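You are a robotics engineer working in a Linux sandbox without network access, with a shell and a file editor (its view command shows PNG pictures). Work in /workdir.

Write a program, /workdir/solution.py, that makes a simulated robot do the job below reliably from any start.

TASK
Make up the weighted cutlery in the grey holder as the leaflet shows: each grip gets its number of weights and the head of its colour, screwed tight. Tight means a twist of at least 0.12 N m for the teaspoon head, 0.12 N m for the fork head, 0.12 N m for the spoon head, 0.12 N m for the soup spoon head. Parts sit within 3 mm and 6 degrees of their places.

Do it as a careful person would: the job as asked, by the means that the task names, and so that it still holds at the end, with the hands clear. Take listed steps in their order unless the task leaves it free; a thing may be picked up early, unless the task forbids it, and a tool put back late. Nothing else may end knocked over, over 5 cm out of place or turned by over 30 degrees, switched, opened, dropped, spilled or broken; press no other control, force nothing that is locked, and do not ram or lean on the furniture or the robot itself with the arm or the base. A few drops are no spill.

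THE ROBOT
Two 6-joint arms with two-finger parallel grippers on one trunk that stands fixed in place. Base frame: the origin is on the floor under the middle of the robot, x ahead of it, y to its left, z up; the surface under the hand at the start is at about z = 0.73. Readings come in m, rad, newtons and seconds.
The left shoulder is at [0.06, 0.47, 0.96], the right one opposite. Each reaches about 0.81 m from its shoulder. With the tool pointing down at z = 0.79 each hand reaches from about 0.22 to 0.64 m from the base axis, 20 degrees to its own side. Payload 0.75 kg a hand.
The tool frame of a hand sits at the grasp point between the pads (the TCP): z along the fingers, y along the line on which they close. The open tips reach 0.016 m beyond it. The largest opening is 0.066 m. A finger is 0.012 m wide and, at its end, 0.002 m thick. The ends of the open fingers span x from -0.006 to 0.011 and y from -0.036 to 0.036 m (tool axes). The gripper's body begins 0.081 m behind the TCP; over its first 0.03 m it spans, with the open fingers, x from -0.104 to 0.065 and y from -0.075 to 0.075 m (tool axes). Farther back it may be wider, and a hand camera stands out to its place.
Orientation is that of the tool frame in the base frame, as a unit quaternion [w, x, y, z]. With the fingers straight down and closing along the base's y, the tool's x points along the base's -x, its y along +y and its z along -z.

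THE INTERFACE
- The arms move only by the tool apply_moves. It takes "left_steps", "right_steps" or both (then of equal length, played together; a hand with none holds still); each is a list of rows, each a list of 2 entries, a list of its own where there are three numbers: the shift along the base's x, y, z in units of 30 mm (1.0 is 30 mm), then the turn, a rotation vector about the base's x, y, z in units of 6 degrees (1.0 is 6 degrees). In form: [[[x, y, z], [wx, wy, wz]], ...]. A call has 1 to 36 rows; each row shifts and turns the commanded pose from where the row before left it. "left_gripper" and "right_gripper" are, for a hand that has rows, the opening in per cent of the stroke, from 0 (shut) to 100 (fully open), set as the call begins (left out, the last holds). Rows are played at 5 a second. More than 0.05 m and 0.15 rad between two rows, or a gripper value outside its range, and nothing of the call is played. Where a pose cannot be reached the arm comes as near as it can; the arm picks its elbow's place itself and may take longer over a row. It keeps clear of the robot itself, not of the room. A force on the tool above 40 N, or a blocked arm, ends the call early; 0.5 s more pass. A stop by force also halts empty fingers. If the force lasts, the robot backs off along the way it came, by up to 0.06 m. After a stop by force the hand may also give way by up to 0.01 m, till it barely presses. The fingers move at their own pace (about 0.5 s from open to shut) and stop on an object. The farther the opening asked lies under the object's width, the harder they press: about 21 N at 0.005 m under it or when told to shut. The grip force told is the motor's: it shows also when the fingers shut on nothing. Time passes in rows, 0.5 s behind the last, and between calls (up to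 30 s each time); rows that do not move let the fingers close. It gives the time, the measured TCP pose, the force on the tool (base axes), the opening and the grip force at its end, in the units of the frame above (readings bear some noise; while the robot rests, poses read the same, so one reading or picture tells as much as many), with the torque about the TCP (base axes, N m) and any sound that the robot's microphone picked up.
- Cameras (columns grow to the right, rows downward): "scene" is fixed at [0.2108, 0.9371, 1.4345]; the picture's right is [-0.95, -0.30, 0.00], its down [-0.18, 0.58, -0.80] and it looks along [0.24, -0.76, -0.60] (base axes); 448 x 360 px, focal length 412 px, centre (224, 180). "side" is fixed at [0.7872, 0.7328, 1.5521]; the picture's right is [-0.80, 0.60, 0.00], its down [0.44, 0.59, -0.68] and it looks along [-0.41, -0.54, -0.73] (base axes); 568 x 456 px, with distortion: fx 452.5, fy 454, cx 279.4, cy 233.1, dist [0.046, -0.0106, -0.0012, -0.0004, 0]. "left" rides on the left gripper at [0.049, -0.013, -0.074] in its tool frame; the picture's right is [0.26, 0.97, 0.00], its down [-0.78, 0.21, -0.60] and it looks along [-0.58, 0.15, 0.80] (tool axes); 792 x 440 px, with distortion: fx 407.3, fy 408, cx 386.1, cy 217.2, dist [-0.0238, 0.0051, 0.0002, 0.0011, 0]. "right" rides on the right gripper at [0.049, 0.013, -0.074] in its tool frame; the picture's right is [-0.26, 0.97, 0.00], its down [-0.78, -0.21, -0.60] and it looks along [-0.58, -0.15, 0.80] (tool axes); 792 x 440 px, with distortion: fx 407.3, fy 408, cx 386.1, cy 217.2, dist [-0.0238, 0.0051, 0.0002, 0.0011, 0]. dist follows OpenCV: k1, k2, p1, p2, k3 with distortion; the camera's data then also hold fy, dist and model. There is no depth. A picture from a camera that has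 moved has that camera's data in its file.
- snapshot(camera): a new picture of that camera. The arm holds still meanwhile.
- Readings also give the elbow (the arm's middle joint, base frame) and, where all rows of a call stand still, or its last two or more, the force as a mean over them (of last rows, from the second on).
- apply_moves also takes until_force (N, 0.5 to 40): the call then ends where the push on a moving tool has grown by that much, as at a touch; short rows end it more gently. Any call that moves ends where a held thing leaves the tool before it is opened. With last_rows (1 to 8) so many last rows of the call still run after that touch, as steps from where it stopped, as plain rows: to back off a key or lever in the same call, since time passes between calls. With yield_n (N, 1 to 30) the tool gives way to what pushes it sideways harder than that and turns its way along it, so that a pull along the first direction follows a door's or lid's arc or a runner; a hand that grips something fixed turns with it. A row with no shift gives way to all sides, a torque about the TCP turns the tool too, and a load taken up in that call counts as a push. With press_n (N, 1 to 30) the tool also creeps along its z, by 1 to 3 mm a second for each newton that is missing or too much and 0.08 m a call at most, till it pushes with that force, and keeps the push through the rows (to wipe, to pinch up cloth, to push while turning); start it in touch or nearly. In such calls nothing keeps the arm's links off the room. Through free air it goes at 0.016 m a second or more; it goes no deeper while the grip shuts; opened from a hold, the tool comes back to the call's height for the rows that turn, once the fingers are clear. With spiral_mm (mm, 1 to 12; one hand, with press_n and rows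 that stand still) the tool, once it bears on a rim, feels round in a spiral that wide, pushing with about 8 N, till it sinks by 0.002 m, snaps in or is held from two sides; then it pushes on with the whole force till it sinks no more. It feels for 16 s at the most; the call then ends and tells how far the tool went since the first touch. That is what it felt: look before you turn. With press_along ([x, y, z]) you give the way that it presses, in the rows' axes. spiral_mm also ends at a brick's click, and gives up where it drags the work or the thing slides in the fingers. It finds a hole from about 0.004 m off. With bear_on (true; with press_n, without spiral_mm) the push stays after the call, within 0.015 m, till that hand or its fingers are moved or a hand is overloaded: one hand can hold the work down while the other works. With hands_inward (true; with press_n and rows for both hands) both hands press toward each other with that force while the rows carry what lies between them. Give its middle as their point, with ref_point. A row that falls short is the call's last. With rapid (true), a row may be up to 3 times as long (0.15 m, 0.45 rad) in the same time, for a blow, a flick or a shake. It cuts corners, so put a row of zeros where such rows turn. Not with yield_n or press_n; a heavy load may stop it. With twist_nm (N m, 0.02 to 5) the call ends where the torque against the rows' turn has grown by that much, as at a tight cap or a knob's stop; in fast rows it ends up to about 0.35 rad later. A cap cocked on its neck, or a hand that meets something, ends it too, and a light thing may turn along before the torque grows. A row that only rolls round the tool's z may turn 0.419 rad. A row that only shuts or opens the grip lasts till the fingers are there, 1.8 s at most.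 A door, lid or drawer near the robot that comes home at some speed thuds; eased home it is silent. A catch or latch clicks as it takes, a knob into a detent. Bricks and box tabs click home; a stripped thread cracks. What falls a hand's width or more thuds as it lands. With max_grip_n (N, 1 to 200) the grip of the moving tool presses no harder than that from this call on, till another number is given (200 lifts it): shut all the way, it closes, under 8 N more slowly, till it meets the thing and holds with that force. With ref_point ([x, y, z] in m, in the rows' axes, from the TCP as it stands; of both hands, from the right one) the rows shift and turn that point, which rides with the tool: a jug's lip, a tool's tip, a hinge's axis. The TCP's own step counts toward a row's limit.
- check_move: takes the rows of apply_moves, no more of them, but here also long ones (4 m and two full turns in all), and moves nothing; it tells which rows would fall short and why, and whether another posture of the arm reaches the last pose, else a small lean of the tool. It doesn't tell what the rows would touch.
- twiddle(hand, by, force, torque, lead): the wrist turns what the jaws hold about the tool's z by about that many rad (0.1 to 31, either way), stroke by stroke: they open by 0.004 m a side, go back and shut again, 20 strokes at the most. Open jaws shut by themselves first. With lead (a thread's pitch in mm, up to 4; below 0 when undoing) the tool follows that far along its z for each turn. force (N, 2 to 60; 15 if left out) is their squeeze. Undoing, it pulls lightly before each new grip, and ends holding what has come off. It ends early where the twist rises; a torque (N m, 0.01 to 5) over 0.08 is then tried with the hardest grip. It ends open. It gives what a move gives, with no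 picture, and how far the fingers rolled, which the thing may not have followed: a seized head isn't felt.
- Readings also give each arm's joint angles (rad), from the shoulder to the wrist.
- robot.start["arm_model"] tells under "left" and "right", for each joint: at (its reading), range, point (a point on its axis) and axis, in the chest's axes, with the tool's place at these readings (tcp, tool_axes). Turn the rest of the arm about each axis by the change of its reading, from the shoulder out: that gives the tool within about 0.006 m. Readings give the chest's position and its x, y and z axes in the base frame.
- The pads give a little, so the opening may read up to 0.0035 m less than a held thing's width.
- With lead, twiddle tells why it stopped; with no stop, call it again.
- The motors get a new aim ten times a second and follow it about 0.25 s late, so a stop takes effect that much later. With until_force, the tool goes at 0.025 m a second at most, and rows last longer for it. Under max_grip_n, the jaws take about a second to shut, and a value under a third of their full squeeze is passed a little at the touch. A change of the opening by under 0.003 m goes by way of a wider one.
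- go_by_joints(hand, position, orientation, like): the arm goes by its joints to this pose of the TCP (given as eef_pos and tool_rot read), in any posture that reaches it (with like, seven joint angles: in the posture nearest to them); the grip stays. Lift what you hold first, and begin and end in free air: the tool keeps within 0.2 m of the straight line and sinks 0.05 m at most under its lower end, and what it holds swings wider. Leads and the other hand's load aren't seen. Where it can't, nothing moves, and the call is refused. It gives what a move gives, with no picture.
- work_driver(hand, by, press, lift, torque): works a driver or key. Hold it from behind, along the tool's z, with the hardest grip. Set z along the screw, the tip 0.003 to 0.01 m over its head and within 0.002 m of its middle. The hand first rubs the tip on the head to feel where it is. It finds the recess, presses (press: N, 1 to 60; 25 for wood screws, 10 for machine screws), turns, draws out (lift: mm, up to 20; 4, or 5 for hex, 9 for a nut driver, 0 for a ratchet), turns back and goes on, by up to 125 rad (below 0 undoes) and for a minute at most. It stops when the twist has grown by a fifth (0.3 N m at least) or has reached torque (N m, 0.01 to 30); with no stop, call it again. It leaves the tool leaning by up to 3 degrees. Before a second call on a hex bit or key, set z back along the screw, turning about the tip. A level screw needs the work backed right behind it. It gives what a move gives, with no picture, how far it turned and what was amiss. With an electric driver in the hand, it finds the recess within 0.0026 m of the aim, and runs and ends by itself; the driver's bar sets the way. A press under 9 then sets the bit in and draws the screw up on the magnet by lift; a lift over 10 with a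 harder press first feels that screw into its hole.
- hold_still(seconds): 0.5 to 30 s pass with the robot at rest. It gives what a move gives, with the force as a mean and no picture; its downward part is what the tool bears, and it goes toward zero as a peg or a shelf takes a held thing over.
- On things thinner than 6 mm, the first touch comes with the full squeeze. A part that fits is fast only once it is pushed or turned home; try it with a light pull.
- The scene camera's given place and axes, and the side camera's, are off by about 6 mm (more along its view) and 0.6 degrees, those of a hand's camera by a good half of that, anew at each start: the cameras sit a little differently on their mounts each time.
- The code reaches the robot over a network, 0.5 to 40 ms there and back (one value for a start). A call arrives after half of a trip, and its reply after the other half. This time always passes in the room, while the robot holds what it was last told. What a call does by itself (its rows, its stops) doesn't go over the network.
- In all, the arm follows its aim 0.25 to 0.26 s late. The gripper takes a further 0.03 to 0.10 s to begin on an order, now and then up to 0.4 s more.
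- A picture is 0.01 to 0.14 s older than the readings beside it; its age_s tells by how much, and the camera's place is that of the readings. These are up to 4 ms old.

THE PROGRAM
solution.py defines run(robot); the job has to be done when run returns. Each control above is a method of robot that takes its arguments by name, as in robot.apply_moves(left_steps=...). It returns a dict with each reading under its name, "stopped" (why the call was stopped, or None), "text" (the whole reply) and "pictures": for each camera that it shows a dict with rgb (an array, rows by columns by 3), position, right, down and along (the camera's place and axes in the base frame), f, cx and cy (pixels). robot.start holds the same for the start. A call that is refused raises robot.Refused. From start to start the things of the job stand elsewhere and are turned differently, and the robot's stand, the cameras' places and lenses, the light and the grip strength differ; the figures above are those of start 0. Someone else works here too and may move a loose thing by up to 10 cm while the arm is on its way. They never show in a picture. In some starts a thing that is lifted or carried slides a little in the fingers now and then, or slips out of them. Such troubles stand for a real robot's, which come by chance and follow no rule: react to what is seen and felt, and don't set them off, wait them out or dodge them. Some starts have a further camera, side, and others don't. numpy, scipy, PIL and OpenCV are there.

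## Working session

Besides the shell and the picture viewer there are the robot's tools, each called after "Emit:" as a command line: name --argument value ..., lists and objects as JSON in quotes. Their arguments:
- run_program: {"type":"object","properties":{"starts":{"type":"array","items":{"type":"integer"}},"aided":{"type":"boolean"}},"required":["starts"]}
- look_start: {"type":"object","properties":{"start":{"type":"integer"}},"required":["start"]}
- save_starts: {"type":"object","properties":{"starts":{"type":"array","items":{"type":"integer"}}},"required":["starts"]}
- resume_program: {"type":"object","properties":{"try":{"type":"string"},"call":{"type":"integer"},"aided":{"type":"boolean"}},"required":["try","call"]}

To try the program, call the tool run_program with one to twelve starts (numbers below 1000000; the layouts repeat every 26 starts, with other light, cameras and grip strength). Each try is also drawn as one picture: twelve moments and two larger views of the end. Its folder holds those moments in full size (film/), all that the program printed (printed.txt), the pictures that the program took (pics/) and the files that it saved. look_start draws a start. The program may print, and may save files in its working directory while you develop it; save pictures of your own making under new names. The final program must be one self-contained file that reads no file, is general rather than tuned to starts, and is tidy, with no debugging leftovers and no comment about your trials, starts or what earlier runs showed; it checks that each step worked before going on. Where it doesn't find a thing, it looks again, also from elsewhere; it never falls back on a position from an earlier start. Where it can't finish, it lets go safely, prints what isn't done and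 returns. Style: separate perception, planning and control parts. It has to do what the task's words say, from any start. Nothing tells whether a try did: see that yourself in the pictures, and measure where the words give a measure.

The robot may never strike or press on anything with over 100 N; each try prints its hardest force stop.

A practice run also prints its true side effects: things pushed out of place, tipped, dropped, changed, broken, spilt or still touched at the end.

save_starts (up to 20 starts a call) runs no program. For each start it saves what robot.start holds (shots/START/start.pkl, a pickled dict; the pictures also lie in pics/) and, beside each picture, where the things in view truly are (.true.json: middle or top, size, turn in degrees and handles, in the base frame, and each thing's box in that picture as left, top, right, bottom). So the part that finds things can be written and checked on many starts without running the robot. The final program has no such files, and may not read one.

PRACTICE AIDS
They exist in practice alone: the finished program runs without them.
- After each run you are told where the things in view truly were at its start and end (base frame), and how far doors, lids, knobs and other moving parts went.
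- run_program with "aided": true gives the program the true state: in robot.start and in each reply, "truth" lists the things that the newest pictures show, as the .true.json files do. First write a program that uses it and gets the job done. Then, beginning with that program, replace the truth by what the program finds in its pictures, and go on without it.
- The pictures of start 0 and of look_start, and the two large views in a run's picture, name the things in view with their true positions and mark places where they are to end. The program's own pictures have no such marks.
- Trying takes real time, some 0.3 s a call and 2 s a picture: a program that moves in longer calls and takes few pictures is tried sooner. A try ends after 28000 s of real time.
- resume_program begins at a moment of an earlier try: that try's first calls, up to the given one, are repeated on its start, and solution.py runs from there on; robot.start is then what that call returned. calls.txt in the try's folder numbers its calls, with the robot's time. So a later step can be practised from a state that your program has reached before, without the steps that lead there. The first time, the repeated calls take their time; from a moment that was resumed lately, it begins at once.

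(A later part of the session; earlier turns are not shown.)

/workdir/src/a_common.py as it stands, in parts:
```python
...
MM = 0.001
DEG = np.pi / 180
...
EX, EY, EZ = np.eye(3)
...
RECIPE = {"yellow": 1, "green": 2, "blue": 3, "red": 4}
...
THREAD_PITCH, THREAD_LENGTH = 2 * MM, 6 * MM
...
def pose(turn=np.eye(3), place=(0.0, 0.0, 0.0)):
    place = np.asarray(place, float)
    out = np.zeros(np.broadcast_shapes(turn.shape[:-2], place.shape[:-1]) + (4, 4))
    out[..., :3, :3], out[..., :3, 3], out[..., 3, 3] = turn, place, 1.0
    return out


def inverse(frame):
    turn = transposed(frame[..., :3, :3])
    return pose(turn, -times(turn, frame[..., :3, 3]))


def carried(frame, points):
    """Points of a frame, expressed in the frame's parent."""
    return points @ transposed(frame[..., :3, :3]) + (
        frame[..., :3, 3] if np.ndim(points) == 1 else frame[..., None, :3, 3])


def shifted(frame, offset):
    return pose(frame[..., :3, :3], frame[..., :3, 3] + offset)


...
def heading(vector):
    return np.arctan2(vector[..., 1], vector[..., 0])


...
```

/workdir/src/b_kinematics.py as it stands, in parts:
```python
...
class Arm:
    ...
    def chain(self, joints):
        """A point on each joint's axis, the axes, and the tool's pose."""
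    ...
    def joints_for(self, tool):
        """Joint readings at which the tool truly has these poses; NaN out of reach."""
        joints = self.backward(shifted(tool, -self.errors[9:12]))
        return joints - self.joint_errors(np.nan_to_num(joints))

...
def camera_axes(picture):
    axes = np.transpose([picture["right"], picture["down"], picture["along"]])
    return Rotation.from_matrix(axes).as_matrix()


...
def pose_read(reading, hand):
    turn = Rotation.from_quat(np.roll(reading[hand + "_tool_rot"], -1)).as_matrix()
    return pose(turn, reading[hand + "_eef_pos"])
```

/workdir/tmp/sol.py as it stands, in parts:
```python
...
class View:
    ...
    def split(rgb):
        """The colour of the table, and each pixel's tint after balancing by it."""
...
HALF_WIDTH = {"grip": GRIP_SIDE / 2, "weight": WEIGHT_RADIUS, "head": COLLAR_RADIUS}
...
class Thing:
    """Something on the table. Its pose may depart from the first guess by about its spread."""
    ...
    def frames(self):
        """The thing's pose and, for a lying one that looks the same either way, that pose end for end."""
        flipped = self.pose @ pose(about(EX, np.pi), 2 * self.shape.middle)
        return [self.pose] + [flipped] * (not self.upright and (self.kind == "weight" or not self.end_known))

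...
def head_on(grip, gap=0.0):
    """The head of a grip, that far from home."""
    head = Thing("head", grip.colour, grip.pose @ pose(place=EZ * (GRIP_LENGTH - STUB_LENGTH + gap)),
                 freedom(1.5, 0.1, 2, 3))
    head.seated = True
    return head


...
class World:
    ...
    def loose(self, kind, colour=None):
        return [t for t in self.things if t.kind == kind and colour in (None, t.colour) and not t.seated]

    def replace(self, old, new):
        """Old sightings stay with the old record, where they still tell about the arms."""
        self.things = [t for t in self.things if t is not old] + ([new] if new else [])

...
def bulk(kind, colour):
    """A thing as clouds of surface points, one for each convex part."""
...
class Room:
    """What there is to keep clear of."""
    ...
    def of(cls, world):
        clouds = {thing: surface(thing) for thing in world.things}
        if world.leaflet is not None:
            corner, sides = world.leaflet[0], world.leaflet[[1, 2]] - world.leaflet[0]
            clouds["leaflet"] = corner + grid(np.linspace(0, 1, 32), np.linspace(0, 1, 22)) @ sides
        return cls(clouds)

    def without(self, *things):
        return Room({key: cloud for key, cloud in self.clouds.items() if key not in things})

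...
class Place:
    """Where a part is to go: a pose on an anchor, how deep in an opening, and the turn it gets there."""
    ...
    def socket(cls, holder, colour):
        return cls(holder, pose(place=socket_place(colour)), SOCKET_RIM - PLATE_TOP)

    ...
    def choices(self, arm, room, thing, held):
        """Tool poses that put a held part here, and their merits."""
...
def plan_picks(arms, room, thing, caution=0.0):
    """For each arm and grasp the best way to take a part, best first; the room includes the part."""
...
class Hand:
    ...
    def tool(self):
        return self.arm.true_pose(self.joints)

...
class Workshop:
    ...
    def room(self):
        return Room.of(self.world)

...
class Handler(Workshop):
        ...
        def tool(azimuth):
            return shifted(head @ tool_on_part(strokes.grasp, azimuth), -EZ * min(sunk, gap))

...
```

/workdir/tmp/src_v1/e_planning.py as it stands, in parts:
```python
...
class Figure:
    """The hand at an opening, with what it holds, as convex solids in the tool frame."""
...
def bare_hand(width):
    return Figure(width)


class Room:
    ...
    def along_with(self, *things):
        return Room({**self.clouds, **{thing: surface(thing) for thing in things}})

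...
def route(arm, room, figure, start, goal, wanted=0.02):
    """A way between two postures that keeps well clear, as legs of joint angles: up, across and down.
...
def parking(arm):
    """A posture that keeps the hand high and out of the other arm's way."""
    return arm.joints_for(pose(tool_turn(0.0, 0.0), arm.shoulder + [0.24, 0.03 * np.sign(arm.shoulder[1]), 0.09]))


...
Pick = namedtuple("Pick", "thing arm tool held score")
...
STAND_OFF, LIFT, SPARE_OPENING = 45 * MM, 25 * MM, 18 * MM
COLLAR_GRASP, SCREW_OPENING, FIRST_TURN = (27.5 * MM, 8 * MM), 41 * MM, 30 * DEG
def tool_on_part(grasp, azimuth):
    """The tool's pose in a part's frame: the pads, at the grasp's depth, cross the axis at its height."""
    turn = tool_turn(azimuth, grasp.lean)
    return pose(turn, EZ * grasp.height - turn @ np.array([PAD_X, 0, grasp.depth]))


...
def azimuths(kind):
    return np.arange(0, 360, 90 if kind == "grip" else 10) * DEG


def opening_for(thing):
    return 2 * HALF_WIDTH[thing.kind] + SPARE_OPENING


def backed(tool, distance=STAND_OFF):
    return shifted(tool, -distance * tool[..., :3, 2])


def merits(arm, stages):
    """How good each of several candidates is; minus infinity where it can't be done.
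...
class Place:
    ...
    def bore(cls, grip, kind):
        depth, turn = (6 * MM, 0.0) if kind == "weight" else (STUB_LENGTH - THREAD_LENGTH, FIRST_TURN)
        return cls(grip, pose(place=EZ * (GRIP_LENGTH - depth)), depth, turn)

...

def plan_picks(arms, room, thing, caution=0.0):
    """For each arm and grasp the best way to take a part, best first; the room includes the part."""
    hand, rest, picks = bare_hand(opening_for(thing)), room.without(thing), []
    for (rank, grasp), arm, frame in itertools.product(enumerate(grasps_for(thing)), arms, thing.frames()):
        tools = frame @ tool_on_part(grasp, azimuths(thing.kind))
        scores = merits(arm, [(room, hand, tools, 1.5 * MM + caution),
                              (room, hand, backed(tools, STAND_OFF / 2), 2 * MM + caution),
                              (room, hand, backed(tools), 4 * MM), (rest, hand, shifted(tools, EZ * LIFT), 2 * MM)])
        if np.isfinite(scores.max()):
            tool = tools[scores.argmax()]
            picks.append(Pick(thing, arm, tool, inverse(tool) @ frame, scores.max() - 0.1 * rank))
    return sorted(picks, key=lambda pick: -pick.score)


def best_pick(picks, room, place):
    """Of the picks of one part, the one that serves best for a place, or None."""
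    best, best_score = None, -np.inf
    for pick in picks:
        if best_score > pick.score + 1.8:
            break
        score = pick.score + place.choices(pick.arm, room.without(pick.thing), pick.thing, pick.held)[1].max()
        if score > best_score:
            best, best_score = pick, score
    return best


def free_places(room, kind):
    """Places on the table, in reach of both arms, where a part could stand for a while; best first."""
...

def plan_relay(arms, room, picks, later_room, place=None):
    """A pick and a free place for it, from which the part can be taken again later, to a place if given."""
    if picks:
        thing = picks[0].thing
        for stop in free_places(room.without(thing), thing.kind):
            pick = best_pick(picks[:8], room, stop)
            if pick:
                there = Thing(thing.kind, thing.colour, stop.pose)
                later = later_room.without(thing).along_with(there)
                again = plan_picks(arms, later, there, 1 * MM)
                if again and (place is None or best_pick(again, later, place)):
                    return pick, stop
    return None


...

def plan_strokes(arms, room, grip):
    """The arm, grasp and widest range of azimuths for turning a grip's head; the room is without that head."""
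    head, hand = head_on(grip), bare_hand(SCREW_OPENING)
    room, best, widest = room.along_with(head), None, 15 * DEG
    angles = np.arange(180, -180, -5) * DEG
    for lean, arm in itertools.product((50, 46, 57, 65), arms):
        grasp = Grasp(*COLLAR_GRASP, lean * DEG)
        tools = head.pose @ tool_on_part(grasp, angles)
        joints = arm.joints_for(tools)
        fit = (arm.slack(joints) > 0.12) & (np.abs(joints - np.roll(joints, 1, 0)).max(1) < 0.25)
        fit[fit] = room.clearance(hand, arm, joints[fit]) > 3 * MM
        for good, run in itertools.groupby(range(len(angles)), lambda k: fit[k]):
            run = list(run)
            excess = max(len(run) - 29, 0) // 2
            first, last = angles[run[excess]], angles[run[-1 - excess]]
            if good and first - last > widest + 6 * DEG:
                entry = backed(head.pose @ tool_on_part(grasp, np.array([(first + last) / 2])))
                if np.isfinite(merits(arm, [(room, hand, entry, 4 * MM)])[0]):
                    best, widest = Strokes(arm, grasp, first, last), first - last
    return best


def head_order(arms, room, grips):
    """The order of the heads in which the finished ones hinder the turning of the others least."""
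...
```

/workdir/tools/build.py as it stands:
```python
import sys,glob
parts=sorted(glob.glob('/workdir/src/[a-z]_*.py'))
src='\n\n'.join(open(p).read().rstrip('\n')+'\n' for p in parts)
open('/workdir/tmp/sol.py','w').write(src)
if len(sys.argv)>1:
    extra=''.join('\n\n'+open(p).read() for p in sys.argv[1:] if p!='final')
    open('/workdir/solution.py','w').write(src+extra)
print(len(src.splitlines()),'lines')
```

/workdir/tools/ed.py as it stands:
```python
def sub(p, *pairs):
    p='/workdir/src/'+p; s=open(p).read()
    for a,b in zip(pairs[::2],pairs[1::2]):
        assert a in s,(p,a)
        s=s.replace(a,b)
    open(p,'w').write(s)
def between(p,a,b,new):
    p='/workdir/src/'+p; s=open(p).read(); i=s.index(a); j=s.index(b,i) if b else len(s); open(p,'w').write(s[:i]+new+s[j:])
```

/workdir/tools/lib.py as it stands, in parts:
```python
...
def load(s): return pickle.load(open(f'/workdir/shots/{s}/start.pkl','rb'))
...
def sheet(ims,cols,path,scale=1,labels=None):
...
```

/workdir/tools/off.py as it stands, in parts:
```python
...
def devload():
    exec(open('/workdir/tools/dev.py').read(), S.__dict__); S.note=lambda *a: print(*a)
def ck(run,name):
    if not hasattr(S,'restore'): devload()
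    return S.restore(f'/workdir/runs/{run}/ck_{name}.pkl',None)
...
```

```bash
cd /workdir && cat > tools/plansim.py <<'E'
from off import *
devload()
def surveys():
    out={}
    for d in sorted(glob.glob('/workdir/runs/*/ck_survey.pkl')):
        r=d.split('/')[-2]
        if int(r[:3])>=12: out.setdefault(int(r.split('start')[1])%26,r)
    return dict(sorted(out.items()))
def topview(w,size=560,extra=()):
    im=np.full((size,size,3),235,np.uint8); k=size/1.2
    px=lambda p:(np.c_[(0.68-p[:,1])*k,(1.0-p[:,0])*k]).astype(np.int32)
    col={'yellow':(230,200,0),'green':(0,150,0),'blue':(0,0,220),'red':(220,0,0),'brass':(150,100,0),'wood':(200,160,120),'grey':(110,110,110)}
    if w.leaflet is not None: cv2.polylines(im,[px(w.leaflet[[0,1,3,2]])],True,(0,0,0))
    for t in sorted(w.things,key=lambda t:t.kind not in('holder','rack')):
        for c in bulk(t.kind,t.colour): cv2.fillConvexPoly(im,cv2.convexHull(px(carried(t.pose,c))),col[t.colour])
    for a in w.arms.values(): cv2.circle(im,tuple(px(a.shoulder[None])[0].tolist()),4,(0,0,0),-1); cv2.circle(im,tuple(px(a.shoulder[None])[0].tolist()),int(.595*k),(150,150,150))
    return im[int(.12*k):int(.85*k)]
E
cat > tmp/s11.py <<'E'
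from plansim import *
R=surveys(); sheet([topview(ck(r,'survey')[0].world,480) for r in R.values()],4,'/workdir/tmp/v.png',1,list(R))
job,_=ck('012_start0','grip_green'); w=job.world; arms=job.arms; room=Room.of(w)
t=w.loose('grip','blue')[0]; place=Place.socket(w.holder,'blue')
picks=plan_picks(arms,room,t); print([(p.arm.hand,round(np.arccos(-p.tool[2,2])/DEG),round(heading(p.tool[:3,1])/DEG)) for p in picks])
for p in picks: print(place.choices(p.arm,room.without(t),t,p.held)[1])
print([(str(x),x.pose[:2,3]) for x in w.things if np.linalg.norm(x.pose[:2,3]-place.pose[:2,3])<.15])
E
./py tmp/s11.py
```

```text
[('left', 10, 33), ('left', 0, 33), ('left', 20, 33), ('left', 10, 123), ('left', 30, 123), ('right', 30, 123), ('left', 20, -57), ('right', 38, 123), ('left', 38, 123), ('left', 30, -147)]
[-inf -inf -inf -inf]
[-inf -inf -inf -inf]
[-inf -inf -inf -inf]
[-inf -inf -inf -inf]
[-inf -inf -inf -inf]
[-inf -inf -inf -inf]
[-inf -inf -inf -inf]
[-inf -inf -inf -inf]
[-inf -inf -inf -inf]
[-inf -inf -inf -inf]
[('grey holder', array([0.47, 0.12])), ('red head', array([0.44, 0.11])), ('blue grip', array([0.37, 0.12])), ('yellow head', array([0.36, 0.02])), ('brass weight', array([0.58, 0.15])), ('yellow grip', array([0.47, 0.22])), ('green grip', array([0.47, 0.15]))]
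```

View /workdir/tmp/v.png

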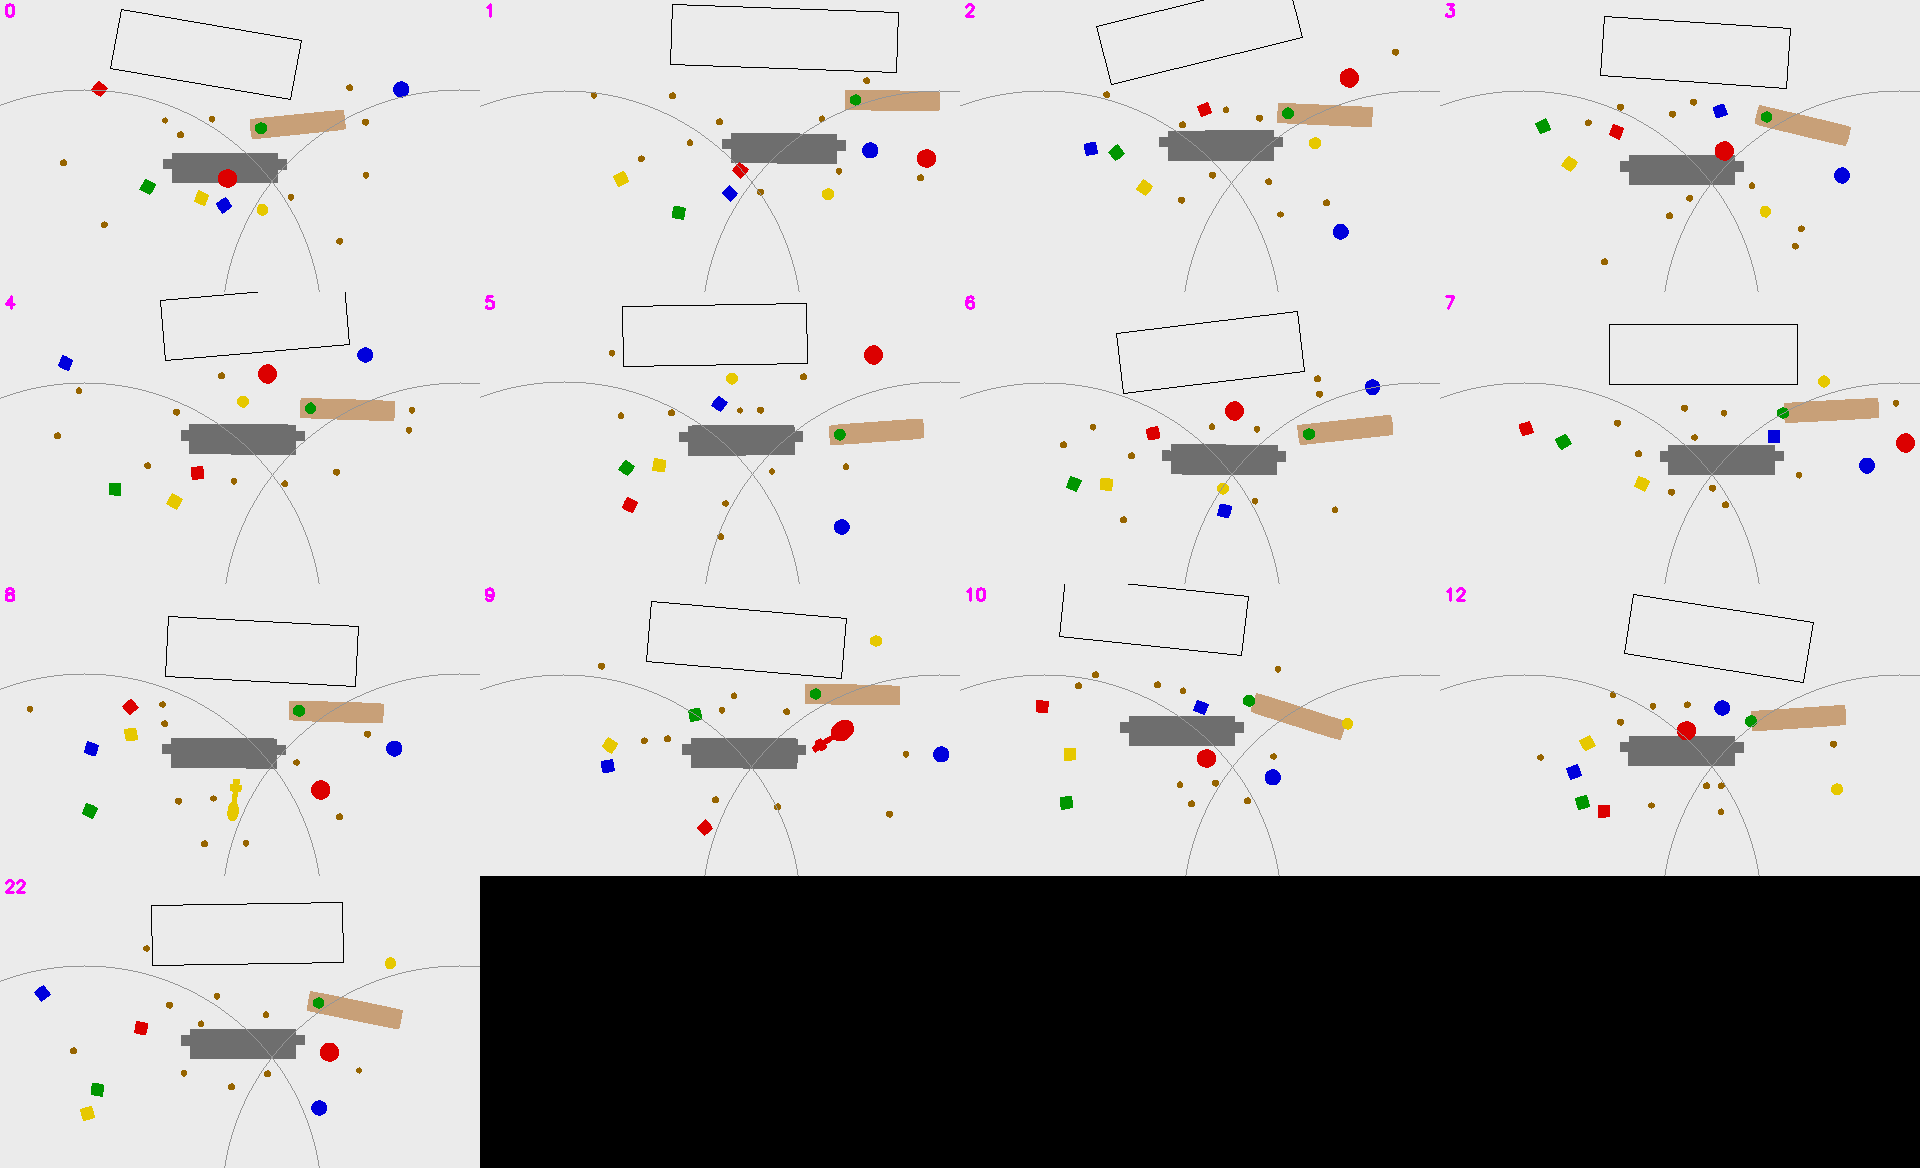

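```bash
cd /workdir && cat > tmp/p2.py <<'E'
from ed import *
between('e_planning.py','def plan_picks(','def best_pick(',
'''def possible_picks(arms, room, thing, caution=0.0):
    """For each arm and grasp the best way to take a part; the room includes the part."""
    hand, rest = bare_hand(opening_for(thing)), room.without(thing)
    for (rank, grasp), arm, frame in itertools.product(enumerate(grasps_for(thing)), arms, thing.frames()):
        tools = frame @ tool_on_part(grasp, azimuths(thing.kind))
        scores = merits(arm, [(room, hand, tools, 1.5 * MM + caution),
                              (room, hand, backed(tools, STAND_OFF / 2), 2 * MM + caution),
                              (room, hand, backed(tools), 4 * MM),
                              (rest, hand, shifted(tools, EZ * LIFT), 2 * MM)])
        if np.isfinite(scores.max()):
            tool = tools[scores.argmax()]
            yield Pick(thing, arm, tool, inverse(tool) @ frame, scores.max() - 0.1 * rank)


''')
between('e_planning.py','def plan_relay(','def plan_strokes(',
'''class Mover:
    """Plans the next move, a pick and its target, in the world as it is known."""

    ORDER = ("grip", "weight", "head")

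    def __init__(self, world):
        self.arms, self.room = list(world.arms.values()), Room.of(world)
        self.loose = [thing for kind in self.ORDER for thing in world.loose(kind)]
        self.grips = {colour: Thing("grip", colour, Place.socket(world.holder, colour).pose) for colour in RECIPE}

    def picks(self, room, thing, caution=0.0):
        return sorted(possible_picks(self.arms, room, thing, caution), key=lambda pick: -pick.score)

    def can_take(self, room, thing, caution=0.0):
        return any(possible_picks(self.arms, room, thing, caution))

    def can_put(self, room, thing, place):
        standing = Thing(thing.kind, thing.colour, pose())
        return any(np.isfinite(place.choices(arm, room, standing, inverse(tool_on_part(grasp, 0.0)))[1].max())
                   for grasp in grasps_for(standing) for arm in self.arms)

    def when_due(self, room, thing):
        """A room as it will be when a part's turn comes: earlier parts used up, the holder filled."""
        earlier = self.ORDER[:self.ORDER.index(thing.kind)]
        others = [grip for grip in self.grips.values() if grip.colour != thing.colour]
        filling = {"grip": others, "weight": others, "head": [*self.grips.values(), *map(head_on, others)]}
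        return room.without(*[t for t in self.loose if t.kind in earlier]).along_with(*filling[thing.kind])

    def aside(self, thing, suits):
        """A move to a free place where the part suits a purpose and can be taken again, or None."""
        picks = self.picks(self.room, thing)[:8]
        for stop in free_places(self.room, thing.kind) if picks else []:
            pick = best_pick(picks, self.room, stop)
            if pick:
                there = Thing(thing.kind, thing.colour, stop.pose)
                after = self.room.without(thing).along_with(there)
                if self.can_take(self.when_due(after, there), there, 2 * MM) and suits(after, there):
                    return pick, stop
        return None

    def hindrances(self, spot, works, spared):
        """The fewest loose parts around a spot that have to go for works(room) to hold, nearest first."""
        distances = {t: np.linalg.norm((t.middle - spot)[:2]) for t in self.loose if t not in spared}
        gone = sorted((t for t in distances if distances[t] < 0.25), key=distances.get)
        if not works(self.room.without(*gone)):
            return []
        for thing in gone[::-1]:
            rest = [t for t in gone if t is not thing]
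            gone = rest if works(self.room.without(*rest)) else gone
        return gone

    def make_way(self, spot, works, spared, depth=2):
        """A move that takes away a hindrance, or else a part that keeps one from being taken, or None."""
        for _ in range(3):
            blockers = self.hindrances(spot, works, spared)
            moves = itertools.chain(
                (self.aside(t, lambda after, _: works(after.without(*blockers))) for t in blockers),
                (self.set_free(t, spared, depth - 1) for t in blockers if depth))
            move = next(filter(None, moves), None)
            if move or not blockers:
                return move
            spared = spared + blockers[:1]
        return None

    def set_free(self, thing, spared=(), depth=2):
        return self.make_way(thing.middle, lambda room: self.can_take(room, thing), [*spared, thing], depth)

    def towards(self, errands):
        """The next move for one of some (part, place) pairs, or None.

        If no part can go to its place at once, one is set down on the way, or room is made for it.
        """
        options = []
        for thing, place in errands:
            picks = self.picks(self.room, thing)
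            pick = best_pick(picks, self.room, place)
            if pick:
                return pick, place
            options.append((thing, place, picks))
        for thing, place, picks in sorted(options, key=lambda option: not option[2]):
            if not self.can_put(self.room.without(thing), thing, place):
                move = self.make_way(place.pose[:3, 3], lambda room: self.can_put(room.without(thing), thing, place), [thing])
            elif picks:
                move = self.aside(thing, lambda after, there: best_pick(self.picks(after, there, 1 * MM), after, place))
            else:
                move = self.set_free(thing)
            if move:
                return move
        return None

    def walled_in(self):
        """The parts that could hardly be taken any more once the holder has filled up."""
        bare = self.room.without(*self.loose)
        return [thing for thing in self.loose
                if not self.can_take(self.when_due(bare, thing).along_with(thing), thing, 1.5 * MM)]

    def clearing(self, parts):
        """The next move that gets one of some parts out into the open, or None."""
        moves = itertools.chain((self.aside(thing, lambda *_: True) for thing in parts), map(self.set_free, parts))
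        return next(filter(None, moves), None)


''')
E
./py tmp/p2.py; cat >> tools/plansim.py <<'E'
def simulate(w,verbose=True,check_routes=True):
    log=[]; arms=list(w.arms.values()); at={a:parking(a) for a in arms}; t0=time.time(); worst=[0]
    def timed(f):
        t=time.time(); r=f(); worst[0]=max(worst[0],time.time()-t); return r
    def go(a,q,fig):
        for b in arms:
            if b is not a and np.abs(at[b]-parking(b)).max()>.2: go(b,parking(b),bare_hand(0.04))
        if check_routes and route(a,Room.of(w),fig,at[a],q) is None: log.append('NOROUTE')
        at[a]=q
    def do(move,final=None):
        pick,place=move; t=pick.thing; a=pick.arm
        go(a,a.joints_for(backed(pick.tool)),bare_hand(opening_for(t))); w.replace(t,None)
        at[a]=a.joints_for(shifted(pick.tool,EZ*LIFT))
        tools,sc=place.choices(a,Room.of(w),t,pick.held); g=tools[sc.argmax()]
        go(a,a.joints_for(shifted(g,EZ*place.hover)),Figure(2*HALF_WIDTH[t.kind],t,pick.held))
        at[a]=a.joints_for(backed(g,.03))
        tag=f'{t.colour[0] if t.kind!="weight" else ""}{t.kind[0].upper()}{a.hand[0]}{np.arccos(-(pick.held[2,2]))/DEG:.0f}'
        if place.anchor is None:
            w.things.append(Thing(t.kind,t.colour,place.pose)); log.append(f'[{tag}>{place.pose[0,3]:.2f},{place.pose[1,3]:.2f}]'); return None
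        log.append(tag); return t
    def fail(why): return False,' '.join(log)+' FAIL '+why+' t=%.0f'%(time.time()-t0)
    for n in range(17):
        m=Mover(w); walled=timed(m.walled_in); first=[t for t in walled if t.kind=='grip'][:1]
        rest=[t for t in walled if t not in first]
        move=timed(lambda:m.clearing(rest))
        if not move:
            if rest: log.append('STUCK:'+','.join(f'{t}{t.pose[:2,3]}' for t in rest))
            break
        do(move)
    else: return fail('clear loop')
    grips={}
    for n in range(20):
        if len(grips)==4: break
        due=[t for t in first if t in w.things] or sorted(w.loose('grip'),key=lambda t:list(RECIPE).index(t.colour))
        move=timed(lambda:Mover(w).towards([(t,Place.socket(w.holder,t.colour)) for t in due]))
        if not move: return fail('grips')
        t=do(move)
        if t: g=Thing('grip',t.colour,move[1].pose); g.seated=True; w.things.append(g); grips[t.colour]=g
    else: return fail('grip loop')
    for c,k in RECIPE.items():
        for n in range(14):
            if k==0: break
            move=timed(lambda:Mover(w).towards([(t,Place.bore(grips[c],'weight')) for t in sorted(w.loose('weight'),key=lambda t:-t.pose[1,3])]))
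            if not move: return fail('weights '+c+str([t.pose[:2,3] for t in w.loose('weight')]))
            if do(move): k-=1
        else: return fail('weight loop')
    for g in timed(lambda:head_order(arms,Room.of(w).without(*w.loose('head')),list(grips.values()))):
        for n in range(8):
            move=timed(lambda:Mover(w).towards([(t,Place.bore(g,'head')) for t in w.loose('head',g.colour)]))
            if not move: return fail('head '+g.colour)
            if do(move): break
        else: return fail('head loop')
        s=plan_strokes(arms,Room.of(w),g); w.things.append(head_on(g))
        if not s: return fail('strokes '+g.colour)
        log.append(f'({s.arm.hand[0]}{(s.first-s.last)/DEG:.0f})')
        go(s.arm,s.arm.joints_for(backed(head_on(g,THREAD_LENGTH).pose@tool_on_part(s.grasp,(s.first+s.last)/2))),bare_hand(SCREW_OPENING))
    return True,' '.join(log)+' t=%.0f/%.0f'%(time.time()-t0,worst[0])
def one(item):
    s,r=item; w=ck(r,'survey')[0].world
    try: ok,txt=simulate(w)
    except Exception: import traceback; txt=traceback.format_exc()
    print(s,txt,flush=True)
if __name__=='__main__':
    import multiprocessing as mp
    R=surveys(); sel=[int(a) for a in sys.argv[1:]] or list(R)
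    with mp.Pool(2) as p: p.map(one,[(s,R[s]) for s in sel],1)
E
export OMP_NUM_THREADS=1 OPENBLAS_NUM_THREADS=1; timeout 570 ./py tools/plansim.py
```

```text
0 [gHr46>0.29,-0.04] yGl10 gGl10 rGl20 FAIL grips t=9
1 [Wr20>0.31,0.00] yGl30 gGr38 bGr20 rGr20 Wl30 Wl38 Wl38 Wl52 Wl52 Wr10 Wr10 Wr20 [yHr50>0.35,0.00] Wr20 [gHr50>0.29,-0.08] Wr20 yHl46 (l45) gHr50 (r50) bHr50 (r60) rHr50 (r75) t=29/3
2 [gHr43>0.35,0.00] [Wr30>0.27,-0.06] [rGl38>0.27,0.06] [Wl10>0.29,0.16] STUCK:brass weight[0.61 0.01] yGl10 gGl20 bGl38 rGr20 Wl20 Wl20 Wl20 Wl30 Wr30 Wr30 Wr20 Wr20 Wr38 FAIL weights red[array([0.61, 0.01])] t=23
3 [Wl38>0.33,-0.02] STUCK:red head[ 0.5  -0.03] yGl10 gGl10 FAIL grips t=8
4 [Wl38>0.33,0.02] [yHl43>0.29,-0.06] STUCK:red head[0.67 0.01] yGl10 gGl10 bGl30 rGl45 Wlnan Wl10 Wl10 Wl20 Wl20 Wl20 Wr20 Wr20 Wr20 Wr20 FAIL head red t=18
5 [bGl30>0.35,-0.02] [Wl30>0.35,0.16] STUCK:brass weight[ 0.58 -0.02],yellow head[0.66 0.05] yGl10 gGl20 bGr30 [rGl10>0.35,-0.02] rGr20 Wl30 Wl20 Wl20 Wl30 Wr30 Wr30 Wr20 Wr38 [gHr50>0.35,0.00] Wr38 FAIL weights red[array([ 0.58, -0.02])] t=23
6 [Wr20>0.27,-0.06] [Wl20>0.33,0.12] [rHr43>0.33,-0.14] NOROUTE yGl10 gGl10 bGr20 rGl38 Wl0 Wl10 Wl10 Wl20 Wl20 Wl30 Wr10 Wr20 Wr20 Wr0 bHr46 (r60) NOROUTE [gHr43>0.29,0.06] gHl50 (l65) yHl43 (l85) rHr50 (r70) t=30/4
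7 [Wl20>0.29,0.04] [bGr10>0.27,-0.08] [Wr30>0.29,0.14] yGl10 gGl20 bGr10 [rGl10>0.27,-0.08] rGr10 Wl10 Wl20 Wl20 Wl30 Wl30 Wr10 Wr20 Wrnan Wrnan Wrnan bHr50 (r65) gHr50 (l55) rHr50 (r85) [yHr43>0.33,0.00] yHl50 (l70) t=30/4
8 yGl10 gGl10 bGl10 rGl20 Wl0 Wl10 Wl10 Wlnan Wl10 Wlnan Wl10 Wr20 Wr20 [rHr50>0.33,0.00] Wr20 rHr46 (l55) [bHr46>0.33,0.00] bHl43 (l75) [gHr50>0.33,0.00] gHl43 (l95) yHl70 (l115) t=27/3
9 [Wr30>0.29,0.02] [gGl38>0.35,-0.16] [Wl30>0.35,0.00] yGl10 gGr38 bGl20 rGr20 Wl20 Wl10 Wl20 Wl20 Wl30 Wl20 Wr10 Wr10 Wr0 Wr0 bHr50 (r55) [gHr46>0.33,0.00] gHl50 (l65) [yHr46>0.33,0.00] yHl50 (l80) rHr70 (r70) t=32/4
10 [Wl30>0.27,0.02] [Wl30>0.27,-0.10] yGl10 gGl10 bGl20 rGl30 Wl10 Wl20 Wl10 Wl10 Wl20 Wl10 Wl20 Wl20 Wr30 Wr38 rHl50 (l45) bHl46 (l60) [gHr50>0.35,0.00] gHl50 (l75) [yHr50>0.35,0.00] yHl50 (l90) t=28/3
12 [gHr46>0.29,0.06] [bHr46>0.35,-0.12] STUCK:brass weight[0.58 0.06],red head[0.51 0.06] yGl10 gGl10 bGl10 rGl30 Wl0 Wl10 Wl20 Wl10 Wl20 Wr20 Wr10 [gHl46>0.33,0.16] Wr10 Wl20 FAIL weights red[array([0.58, 0.06])] t=29
22 [Wl20>0.29,0.00] [Wlnan>0.27,0.08] yGl10 gGl10 bGl10 rGl30 Wl0 Wl45 Wlnan Wl20 Wl10 Wl10 Wr10 Wr20 Wr10 Wr20 bHr50 (l60) [gHr43>0.33,0.00] gHl50 (l80) [yHr43>0.33,0.00] yHl50 (l100) rHr50 (r55) t=29/4/workdir/tools/plansim.py:34: RuntimeWarning: invalid value encountered in arccos
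  tag=f'{t.colour[0] if t.kind!="weight" else ""}{t.kind[0].upper()}{a.hand[0]}{np.arccos(-(pick.held[2,2]))/DEG:.0f}'
/workdir/tools/plansim.py:34: RuntimeWarning: invalid value encountered in arccos
  tag=f'{t.colour[0] if t.kind!="weight" else ""}{t.kind[0].upper()}{a.hand[0]}{np.arccos(-(pick.held[2,2]))/DEG:.0f}'
```

```bash
cd /workdir && ls runs/012_start22/film | head -20; ./py - <<'E'
from off import *
out=[]
for s in range(26):
    st=load(s)
    if 'side' not in st['pictures']: continue
    p=st['pictures']['side']; C=pose(camera_axes(p),p['position'])
    T=pose_read(st,'left')
    def pr(P):
        c=carried(inverse(C)@T,P); return c[...,:2]/c[...,2:]*p['f']+[p['cx'],p['cy']]
    c=pr(np.array([0,0,-.09])); sc=5; im=cv2.resize(p['rgb'],None,fx=sc,fy=sc,interpolation=cv2.INTER_CUBIC)
    im=np.clip((im/255.)**0.55*255,0,255).astype(np.uint8)
    for P in (np.array([.049,-.013,-.074]),np.zeros(3)): cv2.circle(im,tuple(((pr(P)+.5)*sc).astype(int).tolist()),4,(255,0,255),-1)
    im=np.pad(im,((300,300),(300,300),(0,0))); x,y=(c*sc).astype(int); out.append(im[y:y+600,x:x+600])
sheet(out[:3],3,'/workdir/tmp/v.png',1)
E
```

```text
00_0s.png
01_27s.png
02_51s.png
03_87s.png
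04_135s.png
05_170s.png
06_207s.png
07_259s.png
08_308s.png
09_381s.png
10_448s.png
11_546s.png
```

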